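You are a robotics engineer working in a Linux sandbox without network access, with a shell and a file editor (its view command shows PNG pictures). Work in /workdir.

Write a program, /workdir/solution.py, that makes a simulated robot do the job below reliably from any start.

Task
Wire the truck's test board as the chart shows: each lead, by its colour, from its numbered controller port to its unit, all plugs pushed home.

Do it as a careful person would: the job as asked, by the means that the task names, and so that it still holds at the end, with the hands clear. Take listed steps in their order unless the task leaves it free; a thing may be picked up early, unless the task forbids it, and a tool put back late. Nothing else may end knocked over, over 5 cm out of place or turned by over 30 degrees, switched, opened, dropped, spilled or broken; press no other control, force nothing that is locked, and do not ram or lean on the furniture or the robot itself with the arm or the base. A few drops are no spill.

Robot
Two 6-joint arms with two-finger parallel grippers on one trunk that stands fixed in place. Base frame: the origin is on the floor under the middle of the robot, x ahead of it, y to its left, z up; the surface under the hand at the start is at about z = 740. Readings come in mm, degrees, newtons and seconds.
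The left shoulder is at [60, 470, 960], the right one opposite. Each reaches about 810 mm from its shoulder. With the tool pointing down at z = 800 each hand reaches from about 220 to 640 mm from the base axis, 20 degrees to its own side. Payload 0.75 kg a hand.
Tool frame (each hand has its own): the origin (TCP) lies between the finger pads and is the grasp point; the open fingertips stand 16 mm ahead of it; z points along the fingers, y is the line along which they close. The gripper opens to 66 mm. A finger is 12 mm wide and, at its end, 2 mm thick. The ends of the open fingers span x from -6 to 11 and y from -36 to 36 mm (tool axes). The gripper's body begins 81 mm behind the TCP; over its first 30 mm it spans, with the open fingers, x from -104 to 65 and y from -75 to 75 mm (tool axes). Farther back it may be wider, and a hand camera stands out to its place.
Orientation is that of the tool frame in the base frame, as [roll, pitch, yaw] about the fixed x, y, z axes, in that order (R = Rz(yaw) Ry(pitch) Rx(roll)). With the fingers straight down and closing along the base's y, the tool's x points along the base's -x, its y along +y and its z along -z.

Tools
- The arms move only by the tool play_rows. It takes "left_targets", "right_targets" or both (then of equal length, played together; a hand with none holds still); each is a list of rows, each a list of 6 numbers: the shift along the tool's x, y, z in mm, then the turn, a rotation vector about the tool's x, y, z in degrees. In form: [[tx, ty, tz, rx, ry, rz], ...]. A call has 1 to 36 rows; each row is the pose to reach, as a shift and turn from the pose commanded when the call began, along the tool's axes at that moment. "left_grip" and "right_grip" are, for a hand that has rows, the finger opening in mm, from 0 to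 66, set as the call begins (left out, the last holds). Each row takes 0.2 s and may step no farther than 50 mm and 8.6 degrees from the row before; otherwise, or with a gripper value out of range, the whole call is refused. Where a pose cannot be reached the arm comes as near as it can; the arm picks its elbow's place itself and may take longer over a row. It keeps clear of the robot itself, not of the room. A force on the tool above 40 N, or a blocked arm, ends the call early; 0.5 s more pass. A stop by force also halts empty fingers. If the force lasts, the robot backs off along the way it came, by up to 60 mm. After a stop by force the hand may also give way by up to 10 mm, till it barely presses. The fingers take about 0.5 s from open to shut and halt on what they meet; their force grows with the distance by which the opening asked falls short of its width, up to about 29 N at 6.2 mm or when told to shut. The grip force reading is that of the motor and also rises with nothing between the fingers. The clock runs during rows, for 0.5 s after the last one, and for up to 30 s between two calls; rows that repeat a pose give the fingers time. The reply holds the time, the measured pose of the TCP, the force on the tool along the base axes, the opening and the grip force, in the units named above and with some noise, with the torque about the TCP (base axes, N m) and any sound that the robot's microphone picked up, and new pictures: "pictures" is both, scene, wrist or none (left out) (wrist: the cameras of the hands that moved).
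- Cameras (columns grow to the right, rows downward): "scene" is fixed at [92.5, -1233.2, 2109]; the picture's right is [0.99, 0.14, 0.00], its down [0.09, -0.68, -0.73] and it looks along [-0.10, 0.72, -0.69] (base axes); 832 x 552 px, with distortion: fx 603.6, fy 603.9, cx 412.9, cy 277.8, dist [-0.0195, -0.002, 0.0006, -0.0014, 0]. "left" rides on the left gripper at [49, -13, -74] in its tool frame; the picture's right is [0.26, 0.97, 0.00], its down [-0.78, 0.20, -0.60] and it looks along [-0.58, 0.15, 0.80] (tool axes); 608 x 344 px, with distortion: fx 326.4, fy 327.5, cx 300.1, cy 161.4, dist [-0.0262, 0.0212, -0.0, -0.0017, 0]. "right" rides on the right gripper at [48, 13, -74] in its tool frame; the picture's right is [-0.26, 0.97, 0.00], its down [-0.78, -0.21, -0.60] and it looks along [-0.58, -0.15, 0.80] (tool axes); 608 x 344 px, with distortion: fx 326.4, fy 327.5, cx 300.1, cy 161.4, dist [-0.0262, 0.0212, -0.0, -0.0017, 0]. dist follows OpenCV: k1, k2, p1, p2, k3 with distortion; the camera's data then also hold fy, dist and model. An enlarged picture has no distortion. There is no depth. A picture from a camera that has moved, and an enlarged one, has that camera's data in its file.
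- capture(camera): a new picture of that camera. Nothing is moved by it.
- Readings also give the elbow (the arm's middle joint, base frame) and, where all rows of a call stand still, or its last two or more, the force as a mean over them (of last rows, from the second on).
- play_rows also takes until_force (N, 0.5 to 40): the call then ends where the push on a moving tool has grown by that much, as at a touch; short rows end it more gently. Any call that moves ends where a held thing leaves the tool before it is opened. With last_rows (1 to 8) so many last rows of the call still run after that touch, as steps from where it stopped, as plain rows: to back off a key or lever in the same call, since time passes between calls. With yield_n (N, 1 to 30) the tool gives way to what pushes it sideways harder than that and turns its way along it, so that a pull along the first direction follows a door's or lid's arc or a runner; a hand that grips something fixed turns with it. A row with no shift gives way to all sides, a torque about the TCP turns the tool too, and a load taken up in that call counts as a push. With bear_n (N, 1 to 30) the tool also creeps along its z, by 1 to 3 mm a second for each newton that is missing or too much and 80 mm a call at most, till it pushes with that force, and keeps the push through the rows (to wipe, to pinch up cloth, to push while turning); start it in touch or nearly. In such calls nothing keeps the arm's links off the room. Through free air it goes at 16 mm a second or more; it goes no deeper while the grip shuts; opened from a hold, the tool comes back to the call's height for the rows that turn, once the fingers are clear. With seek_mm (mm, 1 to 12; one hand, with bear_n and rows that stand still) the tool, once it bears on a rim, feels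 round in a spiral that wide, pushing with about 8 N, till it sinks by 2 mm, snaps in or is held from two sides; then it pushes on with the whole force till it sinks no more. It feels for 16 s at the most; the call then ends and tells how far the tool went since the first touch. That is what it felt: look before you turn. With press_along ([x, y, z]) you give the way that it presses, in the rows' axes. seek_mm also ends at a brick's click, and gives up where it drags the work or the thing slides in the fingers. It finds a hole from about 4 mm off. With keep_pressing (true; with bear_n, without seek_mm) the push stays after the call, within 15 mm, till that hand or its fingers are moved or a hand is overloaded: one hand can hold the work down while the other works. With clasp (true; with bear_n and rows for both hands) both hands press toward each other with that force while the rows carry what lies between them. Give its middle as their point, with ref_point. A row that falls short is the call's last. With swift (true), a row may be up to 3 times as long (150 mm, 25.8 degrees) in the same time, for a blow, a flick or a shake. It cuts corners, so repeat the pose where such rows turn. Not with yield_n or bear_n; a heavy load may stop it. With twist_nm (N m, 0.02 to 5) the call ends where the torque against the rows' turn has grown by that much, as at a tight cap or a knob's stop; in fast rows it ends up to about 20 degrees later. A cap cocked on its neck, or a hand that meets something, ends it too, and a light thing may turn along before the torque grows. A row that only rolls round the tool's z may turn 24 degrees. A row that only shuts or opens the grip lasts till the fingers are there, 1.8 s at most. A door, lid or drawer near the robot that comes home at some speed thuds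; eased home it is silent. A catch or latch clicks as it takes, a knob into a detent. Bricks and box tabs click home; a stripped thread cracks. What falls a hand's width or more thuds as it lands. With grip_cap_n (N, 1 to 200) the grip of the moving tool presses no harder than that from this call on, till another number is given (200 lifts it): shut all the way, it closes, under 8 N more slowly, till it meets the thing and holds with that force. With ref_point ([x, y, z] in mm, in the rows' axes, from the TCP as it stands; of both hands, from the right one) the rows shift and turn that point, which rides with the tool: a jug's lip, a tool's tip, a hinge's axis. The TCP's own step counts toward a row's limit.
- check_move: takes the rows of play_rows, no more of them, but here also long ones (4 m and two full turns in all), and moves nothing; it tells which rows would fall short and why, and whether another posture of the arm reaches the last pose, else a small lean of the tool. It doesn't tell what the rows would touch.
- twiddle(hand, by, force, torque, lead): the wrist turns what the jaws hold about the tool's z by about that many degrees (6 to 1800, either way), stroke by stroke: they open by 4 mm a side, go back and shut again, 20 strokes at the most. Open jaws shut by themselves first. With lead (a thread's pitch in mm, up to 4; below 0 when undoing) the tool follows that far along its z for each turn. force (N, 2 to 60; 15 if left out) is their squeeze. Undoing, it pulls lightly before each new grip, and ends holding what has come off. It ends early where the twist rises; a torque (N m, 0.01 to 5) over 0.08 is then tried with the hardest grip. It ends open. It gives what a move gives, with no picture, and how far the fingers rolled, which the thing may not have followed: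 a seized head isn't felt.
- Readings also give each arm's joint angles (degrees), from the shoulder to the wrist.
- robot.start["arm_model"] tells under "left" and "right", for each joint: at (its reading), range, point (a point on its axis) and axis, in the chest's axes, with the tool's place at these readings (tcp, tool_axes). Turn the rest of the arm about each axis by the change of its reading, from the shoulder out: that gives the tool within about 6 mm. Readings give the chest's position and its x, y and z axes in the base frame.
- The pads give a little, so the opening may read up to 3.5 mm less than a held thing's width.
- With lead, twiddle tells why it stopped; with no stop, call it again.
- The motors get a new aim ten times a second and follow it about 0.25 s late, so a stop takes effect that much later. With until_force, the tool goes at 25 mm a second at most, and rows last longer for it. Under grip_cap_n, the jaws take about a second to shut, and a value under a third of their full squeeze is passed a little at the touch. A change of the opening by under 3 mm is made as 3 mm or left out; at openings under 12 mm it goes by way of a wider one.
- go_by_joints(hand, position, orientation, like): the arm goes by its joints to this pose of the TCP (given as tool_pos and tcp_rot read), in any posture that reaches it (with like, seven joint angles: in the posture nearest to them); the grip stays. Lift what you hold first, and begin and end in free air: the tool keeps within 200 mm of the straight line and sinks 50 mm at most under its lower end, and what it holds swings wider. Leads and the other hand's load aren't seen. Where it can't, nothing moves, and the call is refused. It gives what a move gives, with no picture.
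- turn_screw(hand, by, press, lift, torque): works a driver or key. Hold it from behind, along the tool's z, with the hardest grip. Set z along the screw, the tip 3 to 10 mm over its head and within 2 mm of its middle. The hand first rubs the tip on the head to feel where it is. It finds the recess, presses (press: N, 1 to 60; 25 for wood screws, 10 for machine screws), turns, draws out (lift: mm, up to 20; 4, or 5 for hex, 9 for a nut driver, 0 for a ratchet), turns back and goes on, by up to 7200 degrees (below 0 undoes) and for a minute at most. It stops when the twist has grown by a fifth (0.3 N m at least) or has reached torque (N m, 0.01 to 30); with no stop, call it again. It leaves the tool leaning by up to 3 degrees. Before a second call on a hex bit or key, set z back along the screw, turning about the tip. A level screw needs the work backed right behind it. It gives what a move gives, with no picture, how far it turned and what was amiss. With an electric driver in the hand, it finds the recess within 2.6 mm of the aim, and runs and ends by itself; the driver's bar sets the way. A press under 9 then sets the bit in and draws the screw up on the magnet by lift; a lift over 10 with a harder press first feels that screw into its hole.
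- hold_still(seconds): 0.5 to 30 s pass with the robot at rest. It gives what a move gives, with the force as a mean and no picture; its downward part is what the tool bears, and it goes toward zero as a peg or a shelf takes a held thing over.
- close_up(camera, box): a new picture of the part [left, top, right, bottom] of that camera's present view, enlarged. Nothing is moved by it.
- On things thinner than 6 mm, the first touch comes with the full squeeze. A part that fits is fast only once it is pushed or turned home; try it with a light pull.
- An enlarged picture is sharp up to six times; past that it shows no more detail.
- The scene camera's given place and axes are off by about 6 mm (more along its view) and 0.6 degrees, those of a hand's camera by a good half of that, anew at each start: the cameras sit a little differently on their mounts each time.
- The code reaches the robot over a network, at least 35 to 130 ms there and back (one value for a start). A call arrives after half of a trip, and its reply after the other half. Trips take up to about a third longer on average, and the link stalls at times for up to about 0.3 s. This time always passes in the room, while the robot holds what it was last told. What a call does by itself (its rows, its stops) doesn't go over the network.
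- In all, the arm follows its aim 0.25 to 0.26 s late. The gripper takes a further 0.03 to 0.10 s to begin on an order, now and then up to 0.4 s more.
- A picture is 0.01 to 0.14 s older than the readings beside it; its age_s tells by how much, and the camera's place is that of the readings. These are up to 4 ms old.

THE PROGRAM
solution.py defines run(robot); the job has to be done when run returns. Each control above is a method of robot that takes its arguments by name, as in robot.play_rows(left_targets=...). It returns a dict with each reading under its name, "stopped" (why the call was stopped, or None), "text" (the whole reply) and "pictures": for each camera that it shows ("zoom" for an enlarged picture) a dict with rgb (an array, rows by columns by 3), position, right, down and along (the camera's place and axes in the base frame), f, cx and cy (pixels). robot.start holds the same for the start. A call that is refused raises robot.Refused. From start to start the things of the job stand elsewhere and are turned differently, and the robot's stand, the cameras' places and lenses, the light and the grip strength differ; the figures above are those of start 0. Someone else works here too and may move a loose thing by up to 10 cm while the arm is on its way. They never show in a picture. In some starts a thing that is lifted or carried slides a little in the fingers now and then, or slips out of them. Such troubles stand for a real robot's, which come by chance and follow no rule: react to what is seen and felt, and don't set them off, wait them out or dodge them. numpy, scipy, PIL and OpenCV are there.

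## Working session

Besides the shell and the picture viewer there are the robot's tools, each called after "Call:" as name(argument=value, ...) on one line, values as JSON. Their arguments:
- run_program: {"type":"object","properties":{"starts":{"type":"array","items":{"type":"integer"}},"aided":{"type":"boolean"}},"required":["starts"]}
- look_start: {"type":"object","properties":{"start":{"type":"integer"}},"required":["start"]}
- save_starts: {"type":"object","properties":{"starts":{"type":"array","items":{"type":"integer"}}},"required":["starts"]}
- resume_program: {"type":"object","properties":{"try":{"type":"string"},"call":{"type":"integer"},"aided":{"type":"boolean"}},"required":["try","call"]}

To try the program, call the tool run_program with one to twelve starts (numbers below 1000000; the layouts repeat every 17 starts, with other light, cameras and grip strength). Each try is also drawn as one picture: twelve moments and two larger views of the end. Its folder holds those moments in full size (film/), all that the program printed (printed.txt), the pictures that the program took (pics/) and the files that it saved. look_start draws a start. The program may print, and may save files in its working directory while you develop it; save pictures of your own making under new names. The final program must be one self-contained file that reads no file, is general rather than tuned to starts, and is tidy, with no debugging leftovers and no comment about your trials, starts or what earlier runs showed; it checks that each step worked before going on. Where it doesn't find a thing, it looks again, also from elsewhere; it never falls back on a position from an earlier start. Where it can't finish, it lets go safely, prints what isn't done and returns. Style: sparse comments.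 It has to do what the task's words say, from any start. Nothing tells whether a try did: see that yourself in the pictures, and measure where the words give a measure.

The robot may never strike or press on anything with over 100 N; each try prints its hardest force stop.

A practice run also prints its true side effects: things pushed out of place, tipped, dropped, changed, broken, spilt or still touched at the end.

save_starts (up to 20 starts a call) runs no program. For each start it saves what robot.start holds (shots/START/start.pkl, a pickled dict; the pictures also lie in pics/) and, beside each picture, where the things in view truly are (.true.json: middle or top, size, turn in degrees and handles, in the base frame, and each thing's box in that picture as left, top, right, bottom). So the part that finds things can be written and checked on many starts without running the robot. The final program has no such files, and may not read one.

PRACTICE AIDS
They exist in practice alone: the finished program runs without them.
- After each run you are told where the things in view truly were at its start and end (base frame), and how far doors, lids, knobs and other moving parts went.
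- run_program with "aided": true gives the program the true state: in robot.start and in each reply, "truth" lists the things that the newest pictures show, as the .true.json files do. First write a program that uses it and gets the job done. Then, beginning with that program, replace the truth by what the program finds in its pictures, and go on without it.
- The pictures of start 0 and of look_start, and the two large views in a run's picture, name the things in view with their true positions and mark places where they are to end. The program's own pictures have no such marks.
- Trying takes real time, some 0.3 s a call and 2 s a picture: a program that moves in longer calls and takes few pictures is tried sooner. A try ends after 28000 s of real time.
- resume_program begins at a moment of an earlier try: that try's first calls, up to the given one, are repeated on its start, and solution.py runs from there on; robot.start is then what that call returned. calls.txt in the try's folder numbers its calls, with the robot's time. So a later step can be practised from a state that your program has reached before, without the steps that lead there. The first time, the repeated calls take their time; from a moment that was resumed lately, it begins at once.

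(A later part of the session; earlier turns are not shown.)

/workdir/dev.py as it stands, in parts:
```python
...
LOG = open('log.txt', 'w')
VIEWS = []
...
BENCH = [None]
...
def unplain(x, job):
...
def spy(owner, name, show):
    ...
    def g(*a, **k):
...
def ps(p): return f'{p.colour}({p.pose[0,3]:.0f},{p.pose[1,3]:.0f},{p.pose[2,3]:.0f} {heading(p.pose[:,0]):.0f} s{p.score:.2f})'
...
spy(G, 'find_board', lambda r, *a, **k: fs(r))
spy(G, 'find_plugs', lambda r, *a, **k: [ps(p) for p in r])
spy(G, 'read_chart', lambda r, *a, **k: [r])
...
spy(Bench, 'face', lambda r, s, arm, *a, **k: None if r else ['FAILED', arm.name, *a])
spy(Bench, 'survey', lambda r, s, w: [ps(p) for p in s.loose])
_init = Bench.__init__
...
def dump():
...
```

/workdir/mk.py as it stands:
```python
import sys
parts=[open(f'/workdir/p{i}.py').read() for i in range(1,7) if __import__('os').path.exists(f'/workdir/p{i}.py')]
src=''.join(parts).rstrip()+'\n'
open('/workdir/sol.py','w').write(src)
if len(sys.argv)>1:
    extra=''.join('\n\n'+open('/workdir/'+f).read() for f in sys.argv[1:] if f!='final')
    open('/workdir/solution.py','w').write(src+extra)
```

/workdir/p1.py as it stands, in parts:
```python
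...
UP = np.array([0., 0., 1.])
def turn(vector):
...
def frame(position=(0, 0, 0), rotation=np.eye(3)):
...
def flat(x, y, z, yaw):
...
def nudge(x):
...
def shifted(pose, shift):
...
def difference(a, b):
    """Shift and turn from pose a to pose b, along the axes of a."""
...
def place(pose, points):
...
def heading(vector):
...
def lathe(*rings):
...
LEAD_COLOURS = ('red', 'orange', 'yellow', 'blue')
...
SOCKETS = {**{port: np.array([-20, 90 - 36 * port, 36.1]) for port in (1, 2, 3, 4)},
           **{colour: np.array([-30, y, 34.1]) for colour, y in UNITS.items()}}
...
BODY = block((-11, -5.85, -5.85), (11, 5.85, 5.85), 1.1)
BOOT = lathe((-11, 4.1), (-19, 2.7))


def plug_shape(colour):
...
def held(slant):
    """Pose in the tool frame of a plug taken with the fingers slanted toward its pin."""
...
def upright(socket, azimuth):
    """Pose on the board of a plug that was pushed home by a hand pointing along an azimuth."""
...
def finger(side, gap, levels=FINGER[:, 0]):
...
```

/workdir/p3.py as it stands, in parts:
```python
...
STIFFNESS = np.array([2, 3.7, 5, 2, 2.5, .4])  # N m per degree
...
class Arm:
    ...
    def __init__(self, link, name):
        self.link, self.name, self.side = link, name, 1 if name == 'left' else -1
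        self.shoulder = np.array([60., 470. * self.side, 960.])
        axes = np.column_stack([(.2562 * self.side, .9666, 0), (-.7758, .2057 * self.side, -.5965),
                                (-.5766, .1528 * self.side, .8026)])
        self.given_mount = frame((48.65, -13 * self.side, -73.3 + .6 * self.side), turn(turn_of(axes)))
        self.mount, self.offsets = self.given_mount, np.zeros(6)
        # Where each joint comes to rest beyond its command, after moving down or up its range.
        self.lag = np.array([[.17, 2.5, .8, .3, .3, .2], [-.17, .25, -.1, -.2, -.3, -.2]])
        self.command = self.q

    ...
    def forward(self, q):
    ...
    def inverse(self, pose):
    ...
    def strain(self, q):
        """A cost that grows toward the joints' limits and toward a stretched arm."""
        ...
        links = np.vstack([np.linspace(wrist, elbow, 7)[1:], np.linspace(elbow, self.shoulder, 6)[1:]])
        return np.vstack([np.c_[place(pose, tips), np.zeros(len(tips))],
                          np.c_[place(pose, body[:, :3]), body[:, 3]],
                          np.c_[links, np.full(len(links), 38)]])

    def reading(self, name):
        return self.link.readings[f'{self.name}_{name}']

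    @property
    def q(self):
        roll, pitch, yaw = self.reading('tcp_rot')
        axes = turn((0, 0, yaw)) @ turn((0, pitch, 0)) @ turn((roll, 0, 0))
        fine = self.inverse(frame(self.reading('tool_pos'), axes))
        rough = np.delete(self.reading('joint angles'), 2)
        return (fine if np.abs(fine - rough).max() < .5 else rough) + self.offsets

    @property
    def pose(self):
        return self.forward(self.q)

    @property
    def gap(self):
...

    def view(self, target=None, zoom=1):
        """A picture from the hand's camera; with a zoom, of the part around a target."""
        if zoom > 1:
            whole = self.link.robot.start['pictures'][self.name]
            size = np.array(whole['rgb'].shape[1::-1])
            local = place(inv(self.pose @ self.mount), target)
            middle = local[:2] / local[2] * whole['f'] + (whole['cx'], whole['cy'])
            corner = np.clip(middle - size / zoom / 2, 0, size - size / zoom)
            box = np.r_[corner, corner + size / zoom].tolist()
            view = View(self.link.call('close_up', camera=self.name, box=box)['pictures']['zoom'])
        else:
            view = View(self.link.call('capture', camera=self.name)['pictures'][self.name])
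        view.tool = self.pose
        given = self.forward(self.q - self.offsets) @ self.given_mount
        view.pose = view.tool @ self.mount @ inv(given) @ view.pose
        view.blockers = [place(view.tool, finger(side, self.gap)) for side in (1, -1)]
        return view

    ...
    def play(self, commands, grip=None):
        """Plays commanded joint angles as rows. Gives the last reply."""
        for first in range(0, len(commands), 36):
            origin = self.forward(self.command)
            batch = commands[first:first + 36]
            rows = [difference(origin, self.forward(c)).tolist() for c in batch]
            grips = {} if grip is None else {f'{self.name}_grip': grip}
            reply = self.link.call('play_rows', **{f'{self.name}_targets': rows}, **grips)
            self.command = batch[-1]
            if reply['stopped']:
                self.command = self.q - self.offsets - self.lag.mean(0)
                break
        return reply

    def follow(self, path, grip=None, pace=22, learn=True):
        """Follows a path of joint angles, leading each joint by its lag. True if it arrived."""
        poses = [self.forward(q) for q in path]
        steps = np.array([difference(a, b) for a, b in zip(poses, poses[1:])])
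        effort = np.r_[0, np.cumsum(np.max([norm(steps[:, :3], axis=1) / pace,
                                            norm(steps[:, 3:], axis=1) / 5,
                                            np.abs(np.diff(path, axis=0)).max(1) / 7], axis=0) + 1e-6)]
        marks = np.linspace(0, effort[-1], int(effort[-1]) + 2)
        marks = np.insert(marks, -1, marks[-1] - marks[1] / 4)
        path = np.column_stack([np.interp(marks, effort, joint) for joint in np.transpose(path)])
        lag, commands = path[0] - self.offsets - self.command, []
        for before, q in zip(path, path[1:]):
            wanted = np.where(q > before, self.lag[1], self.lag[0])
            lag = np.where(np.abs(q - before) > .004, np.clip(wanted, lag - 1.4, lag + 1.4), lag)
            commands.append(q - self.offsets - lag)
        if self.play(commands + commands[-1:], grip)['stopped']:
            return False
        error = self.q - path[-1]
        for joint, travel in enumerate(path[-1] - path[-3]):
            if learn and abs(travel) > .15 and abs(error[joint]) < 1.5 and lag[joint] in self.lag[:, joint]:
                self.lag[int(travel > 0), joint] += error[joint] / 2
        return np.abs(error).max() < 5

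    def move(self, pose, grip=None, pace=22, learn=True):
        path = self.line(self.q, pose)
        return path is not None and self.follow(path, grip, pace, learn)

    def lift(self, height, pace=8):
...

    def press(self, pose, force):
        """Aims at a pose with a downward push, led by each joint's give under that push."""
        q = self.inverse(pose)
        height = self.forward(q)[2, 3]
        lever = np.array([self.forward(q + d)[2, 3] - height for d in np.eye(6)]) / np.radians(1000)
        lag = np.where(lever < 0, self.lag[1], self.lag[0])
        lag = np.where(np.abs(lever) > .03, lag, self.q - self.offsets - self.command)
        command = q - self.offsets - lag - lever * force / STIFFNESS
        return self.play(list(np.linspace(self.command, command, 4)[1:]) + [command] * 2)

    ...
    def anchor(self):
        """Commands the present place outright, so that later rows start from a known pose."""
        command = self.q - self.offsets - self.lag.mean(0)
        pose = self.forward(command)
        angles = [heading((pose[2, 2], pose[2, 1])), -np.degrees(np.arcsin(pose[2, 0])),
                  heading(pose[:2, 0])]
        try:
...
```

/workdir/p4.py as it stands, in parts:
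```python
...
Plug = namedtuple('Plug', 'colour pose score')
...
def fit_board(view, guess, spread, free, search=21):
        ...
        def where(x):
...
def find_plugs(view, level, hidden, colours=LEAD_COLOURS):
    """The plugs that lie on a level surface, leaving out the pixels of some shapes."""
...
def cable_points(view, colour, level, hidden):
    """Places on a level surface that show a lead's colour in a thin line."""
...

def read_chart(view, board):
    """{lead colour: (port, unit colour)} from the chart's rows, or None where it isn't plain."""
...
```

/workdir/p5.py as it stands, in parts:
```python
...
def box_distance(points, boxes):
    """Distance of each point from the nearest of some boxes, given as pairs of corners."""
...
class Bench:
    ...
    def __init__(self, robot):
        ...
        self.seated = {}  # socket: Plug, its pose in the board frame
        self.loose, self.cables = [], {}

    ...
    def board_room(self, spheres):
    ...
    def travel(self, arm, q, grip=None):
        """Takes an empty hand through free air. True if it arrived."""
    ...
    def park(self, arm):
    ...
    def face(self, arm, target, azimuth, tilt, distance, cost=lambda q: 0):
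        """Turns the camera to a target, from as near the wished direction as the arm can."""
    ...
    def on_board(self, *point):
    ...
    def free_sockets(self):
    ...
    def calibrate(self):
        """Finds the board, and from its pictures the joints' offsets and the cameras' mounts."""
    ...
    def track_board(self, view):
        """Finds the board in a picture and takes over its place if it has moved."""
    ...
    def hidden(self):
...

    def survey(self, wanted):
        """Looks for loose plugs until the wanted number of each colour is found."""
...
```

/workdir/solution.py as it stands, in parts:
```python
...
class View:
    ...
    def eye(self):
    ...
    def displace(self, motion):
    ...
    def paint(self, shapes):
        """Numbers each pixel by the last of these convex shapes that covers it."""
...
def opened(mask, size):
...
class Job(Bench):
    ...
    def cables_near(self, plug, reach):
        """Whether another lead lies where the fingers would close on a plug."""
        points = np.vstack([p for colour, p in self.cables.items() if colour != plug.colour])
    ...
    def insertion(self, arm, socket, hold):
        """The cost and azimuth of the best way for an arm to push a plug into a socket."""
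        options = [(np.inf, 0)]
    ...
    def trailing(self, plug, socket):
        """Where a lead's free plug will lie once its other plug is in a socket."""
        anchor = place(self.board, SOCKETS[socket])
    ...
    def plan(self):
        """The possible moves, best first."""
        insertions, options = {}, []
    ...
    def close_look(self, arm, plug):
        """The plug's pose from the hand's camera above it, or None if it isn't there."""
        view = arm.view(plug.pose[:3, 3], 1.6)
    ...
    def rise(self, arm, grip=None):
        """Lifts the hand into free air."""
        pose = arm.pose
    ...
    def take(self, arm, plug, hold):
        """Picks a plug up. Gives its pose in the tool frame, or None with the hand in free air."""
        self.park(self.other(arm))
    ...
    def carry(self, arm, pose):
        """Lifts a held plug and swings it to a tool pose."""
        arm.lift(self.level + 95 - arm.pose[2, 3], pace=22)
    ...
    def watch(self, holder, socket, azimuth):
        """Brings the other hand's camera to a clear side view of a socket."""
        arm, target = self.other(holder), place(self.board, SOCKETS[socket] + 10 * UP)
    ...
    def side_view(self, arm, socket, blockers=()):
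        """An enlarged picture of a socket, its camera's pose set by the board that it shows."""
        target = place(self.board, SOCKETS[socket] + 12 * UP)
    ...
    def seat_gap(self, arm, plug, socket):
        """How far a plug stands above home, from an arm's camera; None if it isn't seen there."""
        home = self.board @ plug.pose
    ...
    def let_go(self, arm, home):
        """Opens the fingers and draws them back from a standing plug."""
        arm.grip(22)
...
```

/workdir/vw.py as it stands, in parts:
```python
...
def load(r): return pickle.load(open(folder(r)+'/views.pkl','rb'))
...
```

View /workdir/v/a.png

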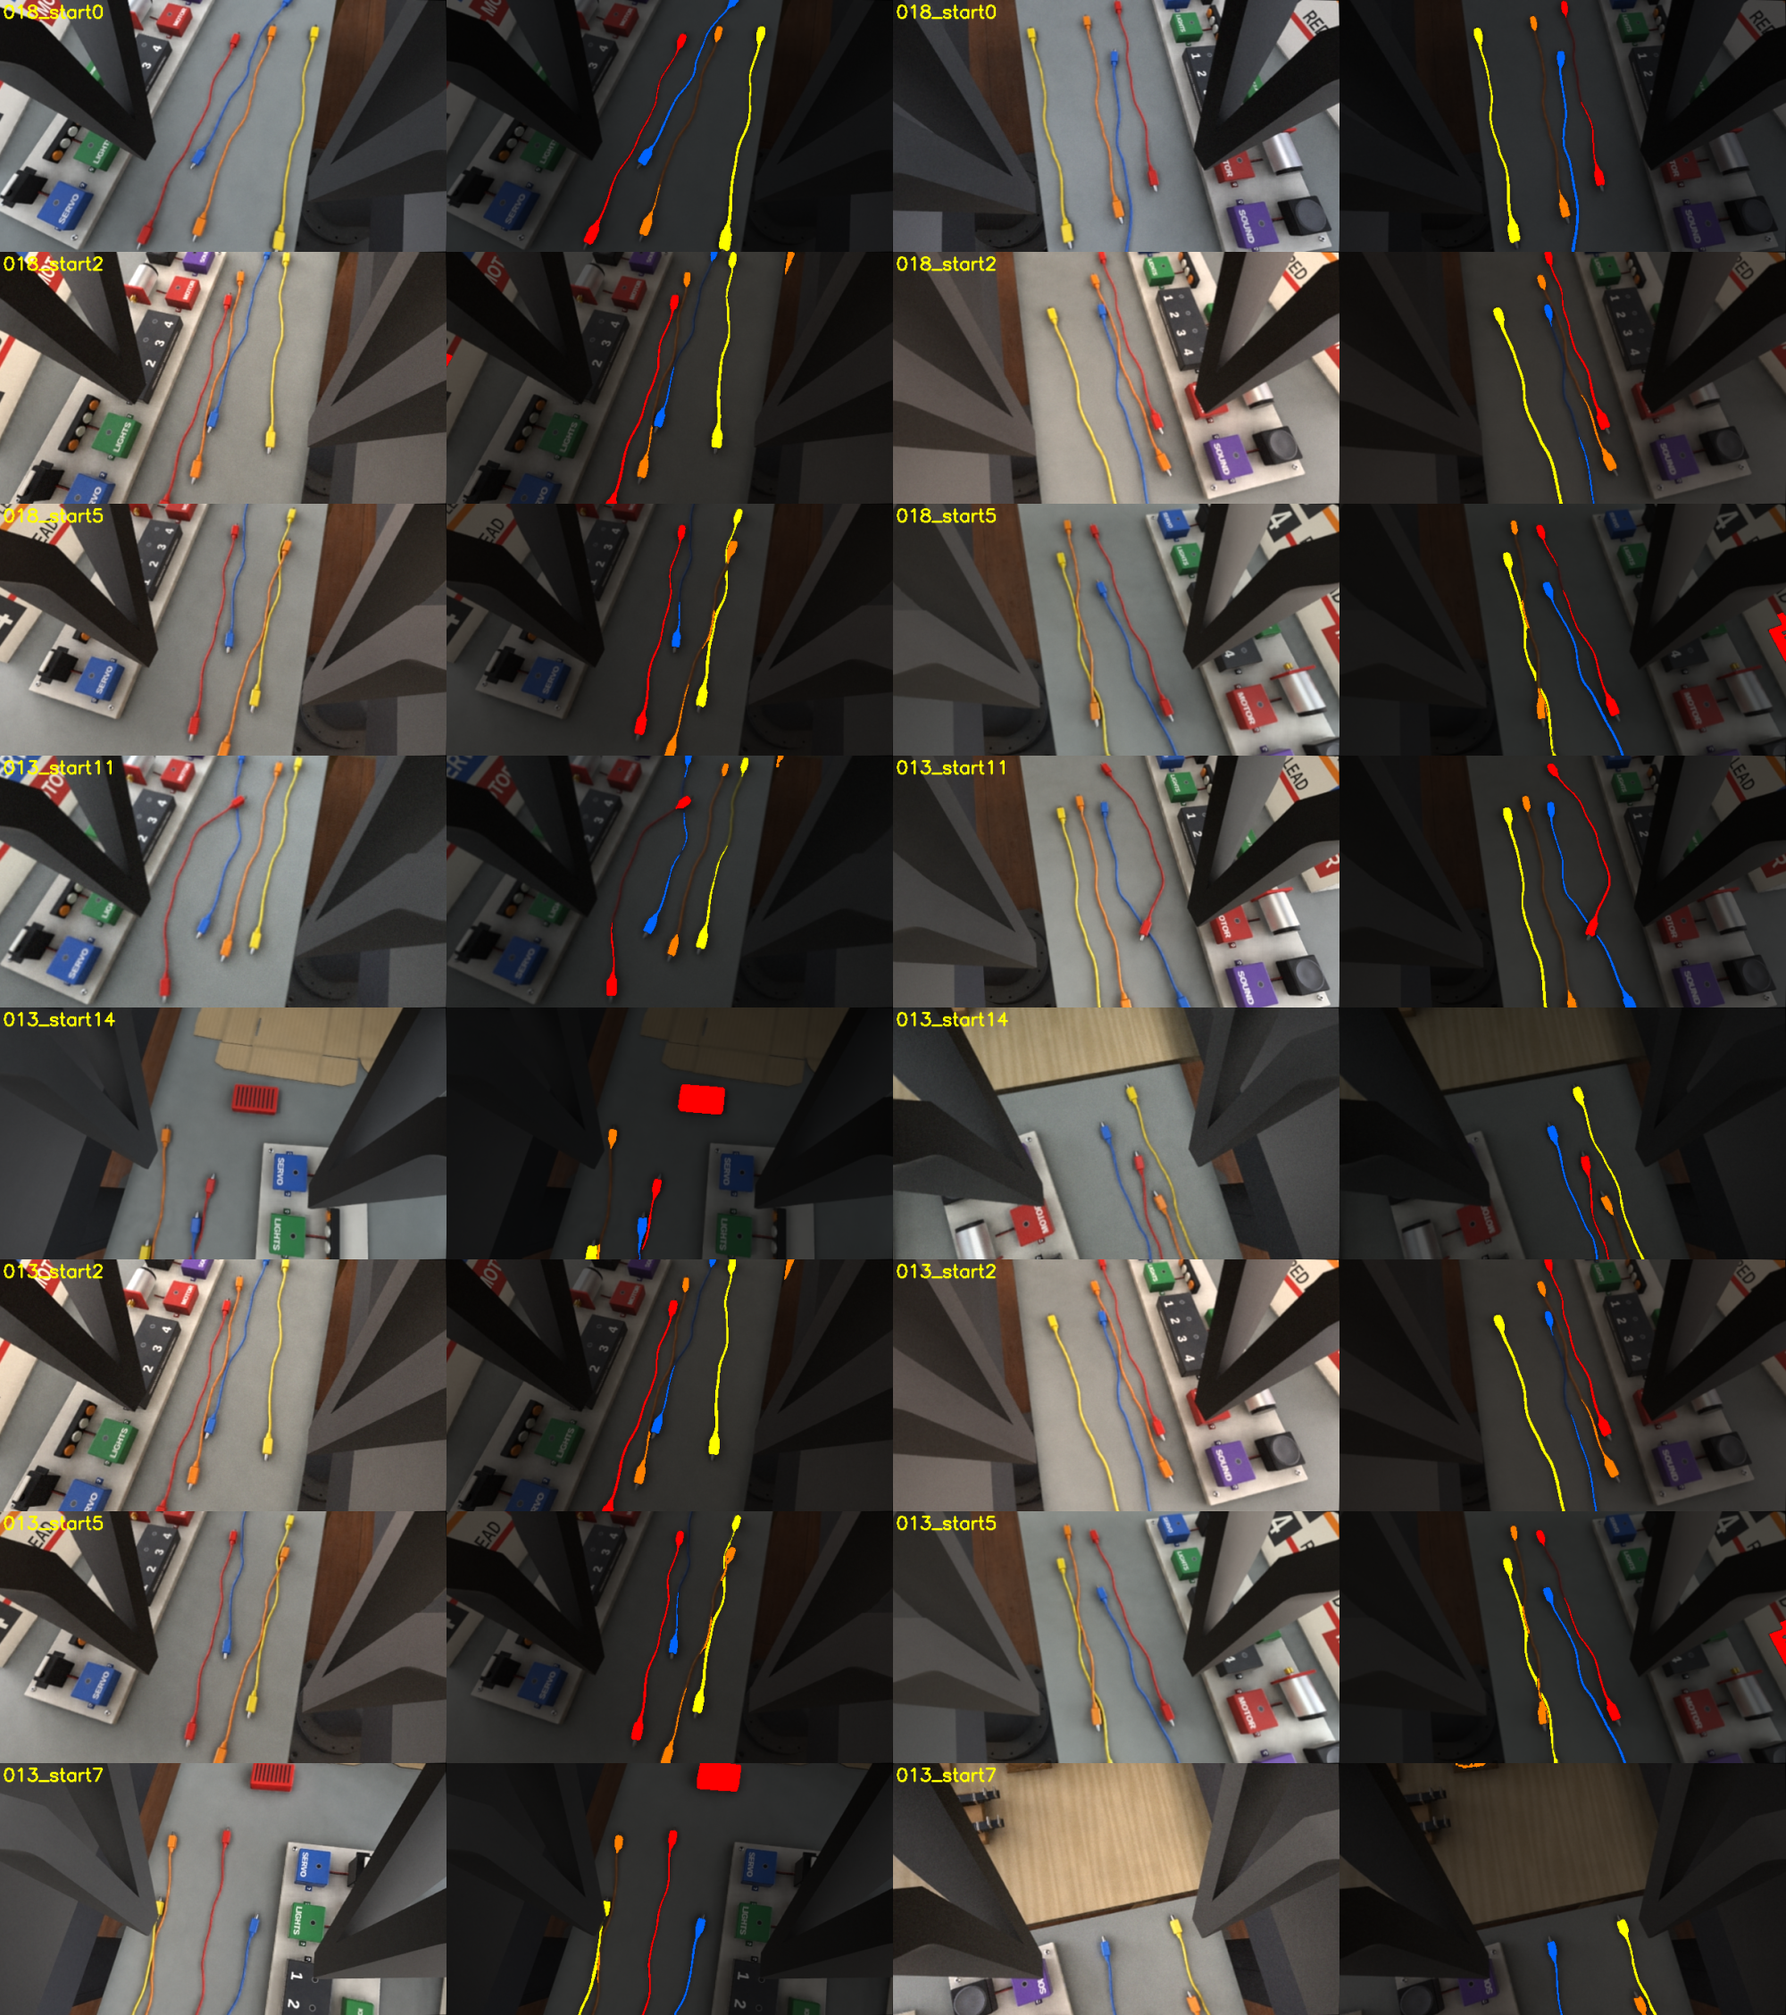

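```bash
cd /workdir; python - <<'E'
s=open('p3.py').read()
s=s.replace('''        # Where each joint comes to rest beyond its command, after moving down or up its range.
        self.lag = np.array([[.17, 2.5, .8, .3, .3, .2], [-.17, .25, -.1, -.2, -.3, -.2]])
''','''        self.lag = np.array([[.15, 0, .7, .22, .15, .18], [-.16, -.35, -.03, -.12, -.25, -.18]])
''')
s=s.replace('''    def reading(self, name):''','''    def lags(self, q):
        """Where each joint comes to rest beyond its command, after moving down or up its range."""
        reach = norm((place(self.forward(q), (0, 0, -150)) - self.shoulder)[:2]) / 1000
        return self.lag + np.outer((5.7, 1.3), np.eye(6)[1]) * reach

    def at_ease(self):
        """The command under which the arm stays where it is without pressing."""
        return self.q - self.offsets - self.lags(self.q).mean(0)

    def reading(self, name):''')
s=s.replace("self.command = self.q - self.offsets - self.lag.mean(0)\n                break","self.command = self.at_ease()\n                break")
a=s.index("        lag, commands = path[0]"); b=s.index("    def move(self")
s=s[:a]+'''        lag, commands = path[0] - self.offsets - self.command, []
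        moving = np.ptp(path, axis=0) > (.04, .04, .04, .2, .2, .4)
        for before, q in zip(path, path[1:]):
            wanted = np.where(q > before, *self.lags(q)[::-1])
            lag = np.where(moving & (np.abs(q - before) > .002), np.clip(wanted, lag - 1.4, lag + 1.4), lag)
            commands.append(q - self.offsets - lag)
        if self.play(commands + commands[-1:], grip)['stopped']:
            return False
        error = self.q - path[-1]
        for joint in np.flatnonzero(learn & (lag == wanted) & (np.abs(error) < 1)):
            self.lag[int(path[-1, joint] > path[-2, joint]), joint] += error[joint] * (.5 if joint < 3 else .2)
        return np.abs(error).max() < 5

'''+s[b:]
a=s.index("    def press(self"); b=s.index("        pose = self.forward(command)\n        angles")
s=s[:a]+'''    def press(self, poses, force):
        """Goes through some poses with a downward push, led by each joint's give under that push."""
        q = self.q
        lever = np.array([self.forward(q + d)[2, 3] - self.pose[2, 3] for d in np.eye(6)]) / np.radians(1000)
        lag = np.where(lever < 0, *self.lags(q)[::-1])
        lag = np.where(np.abs(lever) > .03, lag, q - self.offsets - self.command)
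        commands = [self.inverse(pose) - self.offsets - lag - lever * force / STIFFNESS for pose in poses]
        return self.play([*np.linspace(self.command, commands[0], 4)[1:-1], *commands, *commands[-1:] * 2])

    def relax(self):
        self.play(np.linspace(self.command, self.at_ease(), 4)[1:])

    def anchor(self):
        """Commands the present place outright, so that later rows start from a known pose."""
        command = self.at_ease()
'''+s[b:]
open('p3.py','w').write(s)

s=open('p4.py').read()
s=s.replace('''def read_chart(view, board):''','''def find_crossings(view, hidden):
    """Pairs of colours (upper, lower) where one lead cuts the picture of another in two."""
    free = view.paint(hidden + view.blockers) == 0
    pieces = {}
    for colour in LEAD_COLOURS:
        _, labels, stats, _ = cv2.connectedComponentsWithStats(opened(view.masks[colour] & free, 3).astype(np.uint8))
        pieces[colour] = labels * (stats[:, 4] > 150)[labels]
    crossings = []
    for upper, lower in itertools.permutations(LEAD_COLOURS, 2):
        for label in np.unique(pieces[upper])[1:]:
            near = cv2.dilate((pieces[upper] == label).astype(np.uint8), np.ones((11, 11))) > 0
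            if np.count_nonzero(np.unique(pieces[lower][near])) > 1:
                crossings.append((upper, lower))
    return crossings


def read_chart(view, board):''')
open('p4.py','w').write(s)

s=open('p5.py').read()
a=s.index("    def survey(self")
s=s[:a]+'''    def survey(self, wanted, side=1):
        """Looks for loose plugs, first from one side, until the wanted number of each colour is found."""
        found, self.crossings = [], []
        self.cables = {colour: np.zeros((0, 3)) for colour in LEAD_COLOURS}
        piled = sum(count > 0 for count in wanted.values()) > 1
        middle = (self.board[0, 3] + 180) / 2
        looks = [(middle, 40, -90, -15, 380), (middle, 230, 90, -25, 400),
                 (middle + 130, 280, 90, -25, 380), (middle - 60, 140, -90, -25, 300),
                 (middle + 60, 120, 0, -10, 300), (middle, 450, 90, -20, 380)]
        for pair, arm in itertools.product((looks[:2], looks[2:4], looks[4:]), self.arms[::side]):
            self.park(self.other(arm))
            for look in pair:
                x, y, azimuth, tilt, distance = look
                if not self.face(arm, (x, y * arm.side, self.level), azimuth * arm.side, tilt, distance):
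                    continue
                views = [arm.view()]
                self.track_board(views[0])
                if piled and look == looks[0]:
                    views += [arm.view((x, along * arm.side, self.level), 2.5) for along in (150, 50, -50)]
                    self.crossings += [c for view in views[1:] for c in find_crossings(view, self.hidden())]
                for view, colour in itertools.product(views, LEAD_COLOURS):
                    found += find_plugs(view, self.level, self.hidden(), [colour])
                    self.cables[colour] = np.vstack(
                        [self.cables[colour], cable_points(view, colour, self.level, self.hidden())])
                self.loose = self.likeliest(found)
                if all(sum(plug.colour == colour for plug in self.loose) >= count
                       for colour, count in wanted.items()) and (not piled or arm.side != side):
                    return

    def likeliest(self, found):
        """Of the plugs seen, the best ones that the leads can account for."""
        loose = []
        for plug in sorted(found, key=lambda plug: -plug.score):
            ends = [self.board @ other.pose for other in self.seated.values() if other.colour == plug.colour]
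            ends += [other.pose for other in loose if other.colour == plug.colour]
            if len(ends) < 2 and all(20 < norm((end - plug.pose)[:3, 3]) < LEAD_LENGTH for end in ends):
                loose.append(plug)
        return loose


'''
s=s.replace("self.loose, self.cables = [], {}","self.loose, self.cables, self.crossings = [], {}, []")
open('p5.py','w').write(s)
s=open('p1.py').read()
s=s.replace("BOOT = lathe((-11, 4.1), (-19, 2.7))\n","BOOT = lathe((-11, 4.1), (-19, 2.7))\nLEAD_LENGTH = 375\n")
open('p1.py','w').write(s)
E
cat > p6.py <<'E'
# ---------------------------------------------------------------- choosing the next move

Move = namedtuple('Move', 'cost arm plug slant socket spot')
SLANTS = {28: 0, 22: .6, 34: .6, 17: 2.5}  # slant of the fingers to the plug: its cost
OPEN = 26
SLACK_REACH = 270  # how far from its socket the free plug of a lead comes to lie


class Planner(Bench):

    def __init__(self, robot):
        super().__init__(robot)
        self.wiring, self.tried = {}, []

    def open_sockets(self, colour):
        return [socket for socket in self.wiring[colour] if socket not in self.seated]

    def cables_near(self, plug):
        """Whether another lead lies where the fingers would close on a plug."""
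        points = np.vstack([p for colour, p in self.cables.items() if colour != plug.colour])
        local = np.abs(place(inv(plug.pose), points))
        return np.sum((local[:, 0] < 10) & (local[:, 1] < OPEN / 2 + 3)) > 1

    def grasp_cost(self, arm, plug, hold):
        tool = plug.pose @ inv(hold)
        q = arm.inverse(tool)
        cost = arm.strain(q) + arm.strain(arm.inverse(shifted(tool, 100 * UP)))
        if cost == np.inf:
            return cost
        spheres = arm.spheres(q, OPEN)
        room = self.board_room(spheres)
        if room < 2:
            return np.inf
        for other in self.loose:
            if other.colour != plug.colour:
                local = place(inv(other.pose), spheres[:, :3])
                apart = box_distance(local, [((-19, -6, -6), (21, 6, 6))]) - spheres[:, 3]
                cost += 6 * (apart.min() < 2)
        return cost + 2 * max(0, 1 - room / 20) + 1.5 * self.cables_near(plug)

    def insertion(self, arm, socket, hold):
        """The cost and azimuth of the best way for an arm to push a plug into a socket."""
        options = [(np.inf, 0)]
        for azimuth in range(-48, 49, 12):
            home = self.board @ upright(socket, azimuth)
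            q = arm.inverse(home @ inv(hold))
            cost = arm.strain(q) + arm.strain(arm.inverse(self.lead_in(home) @ inv(hold)))
            if cost < np.inf:
                spheres = arm.spheres(q, 20)
                room = self.board_room(spheres[spheres[:, 2] > home[2, 3] - 2])
                if room > 3 and self.board_room(spheres) > 0:
                    options.append((cost + abs(azimuth + 10 * arm.side) / 40, azimuth))
        return min(options)

    @staticmethod
    def lead_in(home):
        return home @ frame((-38, 0, 65))

    def trailing(self, plug, socket):
        """Where a lead's free plug will lie once its other plug is in a socket."""
        anchor = self.on_board(*SOCKETS[socket])
        away = (plug.pose[:3, 3] - anchor)[:2]
        spot = anchor[:2] + away * min(norm(away) + 40, SLACK_REACH) / norm(away)
        swing = -np.sign(away[1]) * np.clip((norm(away) - 340) / 4, -25, 0)
        return plug._replace(pose=flat(*spot, self.level + 6, heading(away) + swing))

    def repeats(self, arm, plug, slant):
        """A cost for grasps that were tried at this place before."""
        return sum(2 + 2 * (move.arm is arm) + 2 * (move.slant == slant) for move in self.tried
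                   if move.plug.colour == plug.colour and norm((move.plug.pose - plug.pose)[:3, 3]) < 15)

    def direct_moves(self, plug, sockets, insertions):
        for arm, (slant, cost), socket in itertools.product(self.arms, SLANTS.items(), sockets):
            if (arm, slant, socket) not in insertions:
                insertions[arm, slant, socket] = self.insertion(arm, socket, held(slant))[0]
            cost += insertions[arm, slant, socket] + self.repeats(arm, plug, slant)
            if cost < np.inf:
                cost += self.grasp_cost(arm, plug, held(slant))
            if cost < np.inf:
                yield Move(cost, arm, plug, slant, socket, None)

    def resting_places(self, plug, insertions):
        """Places on the table within the lead's reach, with the cost of plugging in from there."""
        sockets = self.open_sockets(plug.colour)
        anchors = [self.on_board(*SOCKETS[s]) for s in self.wiring[plug.colour] if s not in sockets]
        anchor = anchors[0] if anchors else place(plug.pose, (-SLACK_REACH, 0, 0))
        for azimuth in range(0, 360, 10):
            spot = flat(*anchor[:2], self.level + 6, azimuth) @ frame((SLACK_REACH, 0, 0))
            x, y, _ = place(inv(self.board), spot[:3, 3])
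            if spot[0, 3] > 255 and x < -115 and abs(y) < 240:
                onward = [move.cost for move in self.direct_moves(plug._replace(pose=spot), sockets, insertions)]
                yield min(onward + [30]) + norm((spot - plug.pose)[:3, 3]) / 150, spot

    def detours(self, plug, insertions):
        """Moves that lay a plug down where it can be taken better."""
        places = [(cost, spot) for cost, spot in self.resting_places(plug, insertions)
                  if cost < 30 and norm((spot - plug.pose)[:3, 3]) > 30]
        for arm, slant in itertools.product(self.arms, (28, 14, 0, -14)):
            taking = self.grasp_cost(arm, plug, held(slant)) + self.repeats(arm, plug, slant)
            for cost, spot in places * bool(taking < np.inf):
                cost += 8 + taking + self.grasp_cost(arm, plug._replace(pose=spot), held(slant))
                if cost < np.inf:
                    yield Move(cost, arm, plug, slant, None, spot)

    def sequel(self, move, insertions):
        """The cost of what a lead's first move leaves to be done with its other plug."""
        rest = [socket for socket in self.open_sockets(move.plug.colour) if socket != move.socket]
        for mate in self.loose:
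            if mate.colour == move.plug.colour and mate is not move.plug and len(rest) == 1:
                mate = self.trailing(mate, move.socket)
                x, y, _ = place(inv(self.board), mate.pose[:3, 3])
                cramped = np.clip((x + 135) / 10, 0, 12) + max(0, abs(y) - 270) / 20
                return min([12] + [m.cost for m in self.direct_moves(mate, rest, insertions)]) + cramped
        return 15

    def turn_cost(self, colour):
        """A begun lead comes first, then leads that lie on top, and short spans before long ones."""
        if len(self.open_sockets(colour)) == 1:
            return -40
        buried = sum(self.crossings.count((upper, colour)) > self.crossings.count((colour, upper))
                     for upper in self.wiring if self.open_sockets(upper))
        port, unit = self.wiring[colour]
        return 20 * buried + norm(SOCKETS[port] - SOCKETS[unit]) / 30

    def plan(self):
        """The possible moves, best first."""
        insertions, options = {}, []
        for plug in self.loose:
            sockets = self.open_sockets(plug.colour)
            moves = list(self.direct_moves(plug, sockets, insertions))
            if min((move.cost for move in moves), default=np.inf) > 10:
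                moves += self.detours(plug, insertions)
            sequels = {}
            for move in moves:
                if move.socket not in sequels:
                    sequels[move.socket] = self.sequel(move, insertions) + self.turn_cost(plug.colour)
                options.append(move._replace(cost=move.cost + sequels[move.socket]))
        return sorted(options, key=lambda move: move.cost)


# ---------------------------------------------------------------- the job

class Job(Planner):

    def close_look(self, arm, plug):
        """The plug's pose from the hand's camera above it, or None if it isn't there."""
        view = arm.view(plug.pose[:3, 3], 1.6)
        found = find_plugs(view, self.level, self.hidden(), [plug.colour])
        found = [other for other in found if norm((other.pose - plug.pose)[:3, 3]) < 30]
        if not found:
            return None
        rough = max(found, key=lambda other: other.score).pose
        fit = view.fit(plug_shape(plug.colour), lambda x: rough @ nudge(x), (3, 3, 1.5, 1, 3, 5), 1, (6, 4, 3))
        return plug._replace(pose=flat(*fit.pose[:3, 3], heading(fit.pose[:, 0])))

    def in_hand(self, arm, colour, expected):
        """The pose of the held plug in the tool frame, or None if it isn't seen in the fingers."""
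        if not arm.holding:
            return None
        view = arm.view(place(arm.pose, expected[:3, 3]), 1.8)
        view.blockers = [place(view.tool, finger(-arm.side, arm.gap))]
        fits = [view.fit(plug_shape(colour), lambda x: view.tool @ expected @ frame((along, 0, 0)) @ nudge(x),
                         (4, .7, 1.5, 1, 3, 1), 1, (12, 7, 4, 3), search=24) for along in (0, -7, 7)]
        best = max(fits, key=lambda fit: fit.count)
        return inv(view.tool) @ best.pose if best.support > .5 else None

    @staticmethod
    def well_held(grip, hold):
        if grip is None:
            return False
        along, _, across, _, slant, _ = difference(hold, grip)
        return abs(along) < 7 and abs(across) < 6.5 and abs(slant) < 14

    def rise(self, arm, grip=None):
        """Lifts the hand into free air."""
        pose = arm.pose
        for inward in (0, .1, .25):
            shift = (arm.shoulder - pose[:3, 3]) * inward
            shift[2] = max(0, self.level + 190 - pose[2, 3])
            if arm.move(shifted(pose, shift), grip):
                return

    def take(self, arm, plug, hold):
        """Picks a plug up. Gives its pose in the tool frame, or None with the hand in free air."""
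        self.park(self.other(arm))
        above = [arm.inverse(shifted(plug.pose @ inv(hold), UP * height)) for height in (170, 135, 100)]
        if not any(self.travel(arm, q, 66) for q in above if arm.strain(q) < np.inf):
            return None
        for height, gap in ((60, 44), (28, OPEN + 6)):
            if plug and arm.move(shifted(plug.pose @ inv(hold), height * UP), gap):
                plug = self.close_look(arm, plug)
        if plug and self.grasp_cost(arm, plug, hold) < np.inf:
            tool = plug.pose @ inv(hold)
            arm.move(shifted(tool, 12 * UP), OPEN, pace=8)
            arm.move(shifted(tool, 2.5 * UP * self.cables_near(plug)), pace=5, learn=False)
            arm.grip(0)
            grasped = arm.pose
            if arm.holding:
                arm.lift(15)
                grip = self.in_hand(arm, plug.colour, hold @ frame((0, 0, tool[2, 3] - grasped[2, 3])))
                if self.well_held(grip, hold):
                    return grip
                arm.move(grasped, pace=8, learn=False)
            arm.grip(OPEN)
        self.rise(arm)
        return None

    def carry(self, arm, pose):
        """Lifts a held plug and swings it to a tool pose."""
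        arm.lift(self.level + 95 - arm.pose[2, 3], pace=22)
        for rise in (15, 45, 80):
            path = arm.swing(arm.q, arm.inverse(pose), rise)
            if all(self.board_room(spheres) > 12 and (spheres[:, 2] - spheres[:, 3]).min() > self.level + 20
                   for spheres in (arm.spheres(q, 12) for q in path[1:])):
                return arm.follow(path, pace=18)
        return False

    def lay_down(self, arm, spot, hold):
        """Puts a held plug on the table and clears the hand."""
        self.park(self.other(arm))
        tool = spot @ inv(hold)
        if arm.holding and self.carry(arm, shifted(tool, 60 * UP)):
            arm.move(shifted(tool, 2 * UP), pace=12, learn=False)
        arm.grip(OPEN)
        self.rise(arm)

    def watch(self, holder, socket, azimuth):
        """Brings the other hand's camera to a clear side view of a socket."""
        arm, target = self.other(holder), self.on_board(*SOCKETS[socket] + 10 * UP)
        spheres = holder.spheres(holder.q, 12)
        spheres = spheres[norm(spheres[:, :3] - target, axis=1) > 45]

        def blocked(q):
            ray = np.linspace(target, (arm.forward(q) @ arm.mount)[:3, 3], 30)[2:]
            past = (norm(ray[:, None] - spheres[:, :3], axis=2) - spheres[:, 3]).min()
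            past = min(past, self.board_room(np.c_[ray, np.zeros(len(ray))]))
            return max(0, 16 - past) / 2

        return self.face(arm, target, azimuth, 10, 340, blocked)

    def side_view(self, arm, socket, blockers=()):
        """An enlarged picture of a socket, its camera's pose set by the board that it shows."""
        target = self.on_board(*SOCKETS[socket] + 12 * UP)
        view = arm.view(target, min(5, norm(target - (arm.pose @ arm.mount)[:3, 3]) / 115))
        own, view.blockers = view.blockers, view.blockers + list(blockers)
        fit = fit_board(view, self.board, .6, self.free_sockets(), search=36)
        if fit.support < .35:
            return None
        view.blockers = own
        view.displace(self.board @ inv(fit.pose))
        return view

    def sight_plug(self, holder, colour, grip, socket, spread):
        """The held plug's pose in the tool frame by the other hand's picture, or None.

        The spread tells how far off it may be, along the base's axes.
        """
        tool = holder.pose
        fingers = [place(tool, finger(side, holder.gap)) for side in (1, -1)]
        view = self.side_view(self.other(holder), socket, fingers + [place(tool @ grip, BODY)])
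        if view is None:
            return None
        view.blockers.append(min(fingers, key=lambda points: norm(points.mean(0) - view.eye)))
        fit = view.fit(plug_shape(colour), lambda x: frame(x[:3]) @ tool @ grip @ frame(rotation=turn(x[3:])),
                       (*spread, 1, 4, .1), 1, (7, 5, 3, 3), search=30)
        return inv(tool) @ fit.pose if fit.support > .5 else None

    def seat_gap(self, arm, plug, socket, blockers=()):
        """How far a plug stands above home, from an arm's camera; None if it isn't seen there."""
        home = self.board @ plug.pose
        view = self.side_view(arm, socket, [place(home, BODY), *blockers])
        if view is None:
            return None
        view.blockers += sorted(blockers, key=lambda points: norm(points.mean(0) - view.eye))[:1]
        fits = [view.fit(plug_shape(plug.colour), lambda x: shifted(home, gap * UP) @ nudge(x),
                         (3, .4, .4, 15, 2, 2), 1, (8, 5, 3, 3)) for gap in (0, 3, 6, 9)]
        best = max(fits, key=lambda fit: fit.count)
        return best.pose[2, 3] - home[2, 3] if best.support > .5 else None

    @staticmethod
    def touch_down(arm, pose):
        """Lowers the pin till it stands on something. Gives how far below a tool pose that is."""
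        arm.move(shifted(pose, 5 * UP), pace=5)
        for _ in range(4):
            before = arm.pose
            arm.press([shifted(pose, (before[2, 3] - pose[2, 3] - 2) * UP)], 4)
            if before[2, 3] - arm.pose[2, 3] < 1.5:
                break
        return pose[2, 3] - arm.pose[2, 3]

    @staticmethod
    def enters(arm, rim):
        """Lowers the pin from the tool pose at which it would touch the rim. True if it sinks in."""
        for height in (12, 6, 2.5, 2, 1.5):
            if height > 2 or norm((arm.pose - rim)[:2, 3]) > .8:
                arm.move(shifted(rim, height * UP), pace=max(2, height / 2.5))
        arm.move(shifted(rim, -1.3 * UP), pace=2, learn=False)
        for force in (3.5, 7):
            arm.press([shifted(arm.pose, -UP)], force)
        return rim[2, 3] - arm.pose[2, 3] > 2

    @staticmethod
    def push(arm, grip):
        """Pushes ever harder, rocking the plug about its pin. True if it snaps in."""
        start = arm.pose
        pin = frame(place(start @ grip, (16, 0, 0)))
        cone = [3.5 * turn((0, 0, azimuth))[0] for azimuth in range(0, 361, 30)] + [np.zeros(3)]
        snapped = False
        for force in (10, 14, 14, 18, 21, 24, 27):
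            level = frame((0, 0, arm.pose[2, 3] - start[2, 3] - 1))
            leans = cone if force > 10 else cone[-1:]
            reply = arm.press([level @ pin @ frame(rotation=turn(lean)) @ inv(pin) @ start for lean in leans], force)
            snapped = any(sound in reply['text'] for sound in ('snap', 'click'))
            if snapped or reply['stopped'] or arm.pose[2, 3] < start[2, 3] - 9:
                break
        arm.relax()
        return snapped

    def drive_home(self, arm, plug, grip, socket):
        """Pushes an entered plug home, gripping it anew if the fingers slide. True if it stays in."""
        start, home = arm.pose, self.board @ plug.pose
        for _ in range(3):
            if self.push(arm, grip):
                return True
            fingers = [place(arm.pose, finger(side, arm.gap)) for side in (1, -1)]
            gap = self.seat_gap(self.other(arm), plug, socket, fingers)
            if gap is None or gap > 4.5:
                return False
            if gap < .8:
                break
            arm.grip(18)
            arm.move(shifted(start, (home[2, 3] + gap + 1 - (start @ grip)[2, 3]) * UP), pace=3)
            arm.grip(0)
        return True

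    def plug_in(self, arm, plug, grip, socket):
        """Takes a held plug from the lead-in to home. True if it stands in its socket.

        The pin first touches down beside the socket: that gives its height, and with the
        height known the side view gives its place.
        """
        rim = shifted(self.board @ plug.pose, 10 * UP)
        arm.move(shifted(rim, 14 * UP) @ inv(grip), pace=12)
        for angle in (75, 105, 55):
            self.watch(arm, socket, heading(-rim[:3, 2]) - angle * arm.side)
            seen = self.sight_plug(arm, plug.colour, grip, socket, (2.5, 2.5, 1))
            if seen is None:
                continue
            grip = seen
            sunk = self.touch_down(arm, shifted(rim, -9 * self.board[:3, 0]) @ inv(grip))
            grip = inv(arm.pose) @ shifted(arm.pose @ grip, sunk * UP)
            for attempt in range(3):
                seen = self.sight_plug(arm, plug.colour, grip, socket, (2.5, 2.5, .2))
                arm.relax()
                arm.lift(14)
                if seen is None or not arm.holding:
                    break
                grip = seen
                if self.enters(arm, rim @ inv(grip)):
                    if self.drive_home(arm, plug, grip, socket):
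                        return True
                    break
            arm.relax()
            arm.lift((rim @ inv(grip))[2, 3] + 14 - arm.pose[2, 3])
            grip = self.in_hand(arm, plug.colour, grip)
            if not self.well_held(grip, held(28)):
                break
        return False

    @staticmethod
    def let_go(arm, home):
        """Opens the fingers and draws them back from a standing plug."""
        arm.grip(22)
        for back, up, pace in ((12, 4, 6), (48, 22, 14), (40, 30, 18)):
            arm.move(shifted(arm.pose, home[:3, 2] * back + up * UP), pace=pace)

    def perform(self, move):
        """Takes a plug to its socket and pushes it home, or else lays it back on the table."""
        arm, colour, socket, hold = move.arm, move.plug.colour, move.socket, held(move.slant)
        self.tried.append(move)
        grip = self.take(arm, move.plug, hold)
        if grip is None:
            return
        if socket is None:
            return self.lay_down(arm, move.spot, grip)
        cost, azimuth = min(self.insertion(arm, socket, grip), self.insertion(arm, socket, hold))
        plug = Plug(colour, upright(socket, azimuth), 1)
        home = self.board @ plug.pose
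        if cost < np.inf and self.carry(arm, self.lead_in(home) @ inv(grip)):
            seen = self.in_hand(arm, colour, grip)
            grip = grip if seen is None else seen
            if arm.holding and self.well_held(grip, hold) and self.plug_in(arm, plug, grip, socket):
                self.let_go(arm, home)
                self.seated[socket] = plug
                self.seat_gap(self.other(arm), plug, socket)
                self.park(self.other(arm))
                return self.rise(arm)
        self.lay_down(arm, move.plug.pose, hold)

    def work(self):
        if not any(self.calibrate() for _ in range(2)):
            return
        self.wiring = self.read_chart() or {}
        side = 1
        for _ in range(14):
            wanted = {colour: len(self.open_sockets(colour)) for colour in self.wiring}
            if not any(wanted.values()):
                break
            begun = {colour: 1 for colour in wanted if wanted[colour] == 1}
            self.survey(begun or wanted, side)
            moves = self.plan()
            if not moves:
                break
            self.perform(moves[0])
            side = moves[0].arm.side
        for arm in self.arms:
            self.park(arm)


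def run(robot):
    Job(robot).work()
E
python - <<'E'
s=open('/workdir/p3.py').read()
s=s.replace('''    def view(self, target=None''','''    @property
    def holding(self):
        """Whether the fingers stand as they do on a plug's body."""
        return 8.5 < self.gap < 13.5

    def view(self, target=None''')
open('/workdir/p3.py','w').write(s)
s=open('/workdir/dev.py').read()
s=s.replace("spy(Bench, 'survey', lambda r, s, w: [ps(p) for p in s.loose])","spy(Bench, 'survey', lambda r, s, *w: [ps(p) for p in s.loose] + [s.crossings])")
s=s.replace("spy(G, 'find_plugs', lambda r, *a, **k: [ps(p) for p in r])","spy(G, 'find_plugs', lambda r, *a, **k: [ps(p) for p in r] or None)")
open('/workdir/dev.py','w').write(s)
E
cat > dev2.py <<'E'
def gs(g): return ['none'] if g is None else [g[:3, 3], 'slant', round(heading(g[::2, 0]), 1)]
def true_plug(s, colour, near):
    T = [t for t in (s.link.truth or []) if t['name'] == colour + ' plug']
    if not T: return ''
    t = min(T, key=lambda t: norm(np.array(t['centre']) - near)); return f"true {t['centre']} tilt {t['tilt']}"
def last(s):
    d = VIEWS[-1].get('draw', [])
    return ' '.join(f'{x[3]:.2f}/{x[4]}' for x in d[-5:])
def sspy(name, show):
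    spy(Job, name, show); setattr(Job, name, staticmethod(getattr(Job, name)))
spy(Job, 'plan', lambda r, s: [f'{m.cost:.1f} {m.arm.name[0]} {ps(m.plug)} {m.slant} ->{m.socket if m.spot is None else (m.spot[:2, 3].round(), round(heading(m.spot[:, 0])))};' for m in r[:1]] + [len(r)])
spy(Job, 'close_look', lambda r, s, a, p: [r and ps(r), last(s), true_plug(s, p.colour, p.pose[:3, 3])])
spy(Job, 'in_hand', lambda r, s, a, c, e: gs(r) + ['gap', a.gap, last(s)])
spy(Job, 'take', lambda r, s, a, p, h: [r is not None])
spy(Job, 'carry', lambda r, s, a, p: [r, a.q.round(), a.gap])
spy(Job, 'watch', lambda r, s, a, *k: [r, s.other(a).q.round()])
spy(Job, 'sight_plug', lambda r, s, a, c, g, k, *h, **kw: ['none', last(s)] if r is None else ['d', (a.pose @ r - a.pose @ g)[:3, 3].round(1), round(difference(g, r)[4], 1), 'tip', (place(inv(s.board) @ a.pose @ r, (21, 0, 0)) - SOCKETS[k]).round(1), last(s), true_plug(s, c, a.pose[:3, 3])])
spy(Job, 'seat_gap', lambda r, s, a, p, k, *b: [r and round(r, 1), last(s), true_plug(s, p.colour, place(s.board, SOCKETS[k]))])
spy(Job, 'lay_down', lambda r, *a: [])
spy(Job, 'plug_in', lambda r, *a: [r])
sspy('touch_down', lambda r, a, p: [round(r, 1)])
sspy('enters', lambda r, a, p: [r, (a.pose - p)[:3, 3].round(1)])
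FORCE = [0]
sspy('push', lambda r, *a: [r, FORCE[0]])
def pr(r, a, p, f):
    FORCE[0] = f; return [f, 'err', (a.pose - p[-1])[:3, 3], 'F', r.get(a.name + '_mean force'), a.gap]
spy(Arm, 'press', pr)
spy(Arm, 'move', lambda r, a, p, *k, **kw: [r, a.name[0], p[:3, 3].round(), 'err', (a.pose - p)[:3, 3].round(1)])
spy(Arm, 'grip', lambda r, a, g: [g, a.gap, a.reading('grasp_force')])
_run = run
T0 = time.time()
def run(robot):
    try:
        _run(robot)
    except Exception:
        traceback.print_exc(file=LOG); print('crash')
    finally:
        dump(); LOG.flush()
        print(len(BENCH[0].seated), 'seated', f'{time.time() - T0:.0f}s cpu {time.process_time():.0f}s')
E
python mk.py dev.py dev2.py; cat > t.py <<'E'
import pickle,types,time
exec(open('solution.py').read())
class R: pass
def offline(folder,n,start):
    r=R(); r.start=pickle.load(open(f'shots/{start}/start.pkl','rb')); r.Refused=Exception
    top,arms=pickle.load(open(f'runs/{folder}/states.pkl','rb'))[n]
    job=Job(r); top['tried']=[]; job.__dict__.update(unplain(top,job))
    for a,d in zip(job.arms,arms): d.pop('lag'); a.__dict__.update(d)
    return job
for f,n,s in (('018_start5',46,5),('018_start5',102,5),('018_start0',46,0),('018_start2',46,2),('018_start2',102,2)):
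    job=offline(f,n,s); t=time.time(); M=job.plan()
    print(f,n,round(time.time()-t,1))
    seen=set()
    for m in M:
        key=(ps(m.plug),m.socket)
        if key not in seen and len(seen)<4: seen.add(key); print('   ',f'{m.cost:.1f} {m.arm.name[0]} {ps(m.plug)} {m.slant} ->{m.socket}', None if m.spot is None else (m.spot[:2,3].round(),round(heading(m.spot[:,0]))))
E
python t.py
```

```text
018_start5 46 0.4
    2.8 r yellow(319,-218,745 -93 s0.75) 28 ->1 None
    4.6 l yellow(311,127,744 92 s0.90) 28 ->green None
    4.6 l yellow(311,127,744 92 s0.90) 28 ->1 None
    4.6 r yellow(319,-218,745 -93 s0.75) 28 ->green None
018_start5 102 0.4
    -15.7 l blue(351,85,744 171 s0.79) -14 ->None (array([273., -40.]), 180)
    2.8 r yellow(318,-219,744 -93 s0.74) 28 ->1 None
    3.1 l yellow(311,127,744 90 s0.90) 28 ->green None
    4.6 l yellow(311,127,744 90 s0.90) 28 ->1 None
018_start0 46 0.4
    3.8 l yellow(272,-165,744 -90 s0.91) 34 ->1 None
    3.8 l yellow(272,-165,744 -90 s0.91) 34 ->green None
    6.1 l red(439,218,745 84 s0.84) 28 ->4 None
    8.9 r orange(345,-152,744 -90 s0.66) 28 ->3 None
018_start2 46 0.5
    3.6 r yellow(298,-231,745 -83 s0.87) 28 ->1 None
    6.7 l red(378,233,744 89 s0.88) 28 ->red None
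    7.2 r red(381,-110,744 -86 s0.89) 22 ->4 None
    9.1 r orange(372,-168,744 -80 s0.81) 28 ->3 None
018_start2 102 0.4
    -23.7 l orange(345,203,744 150 s0.78) 22 ->blue None
    3.6 r yellow(298,-231,744 -84 s0.84) 28 ->1 None
    5.7 r red(381,-110,744 -86 s0.91) 22 ->4 None
    6.5 l red(378,233,744 90 s0.90) 28 ->4 None
```

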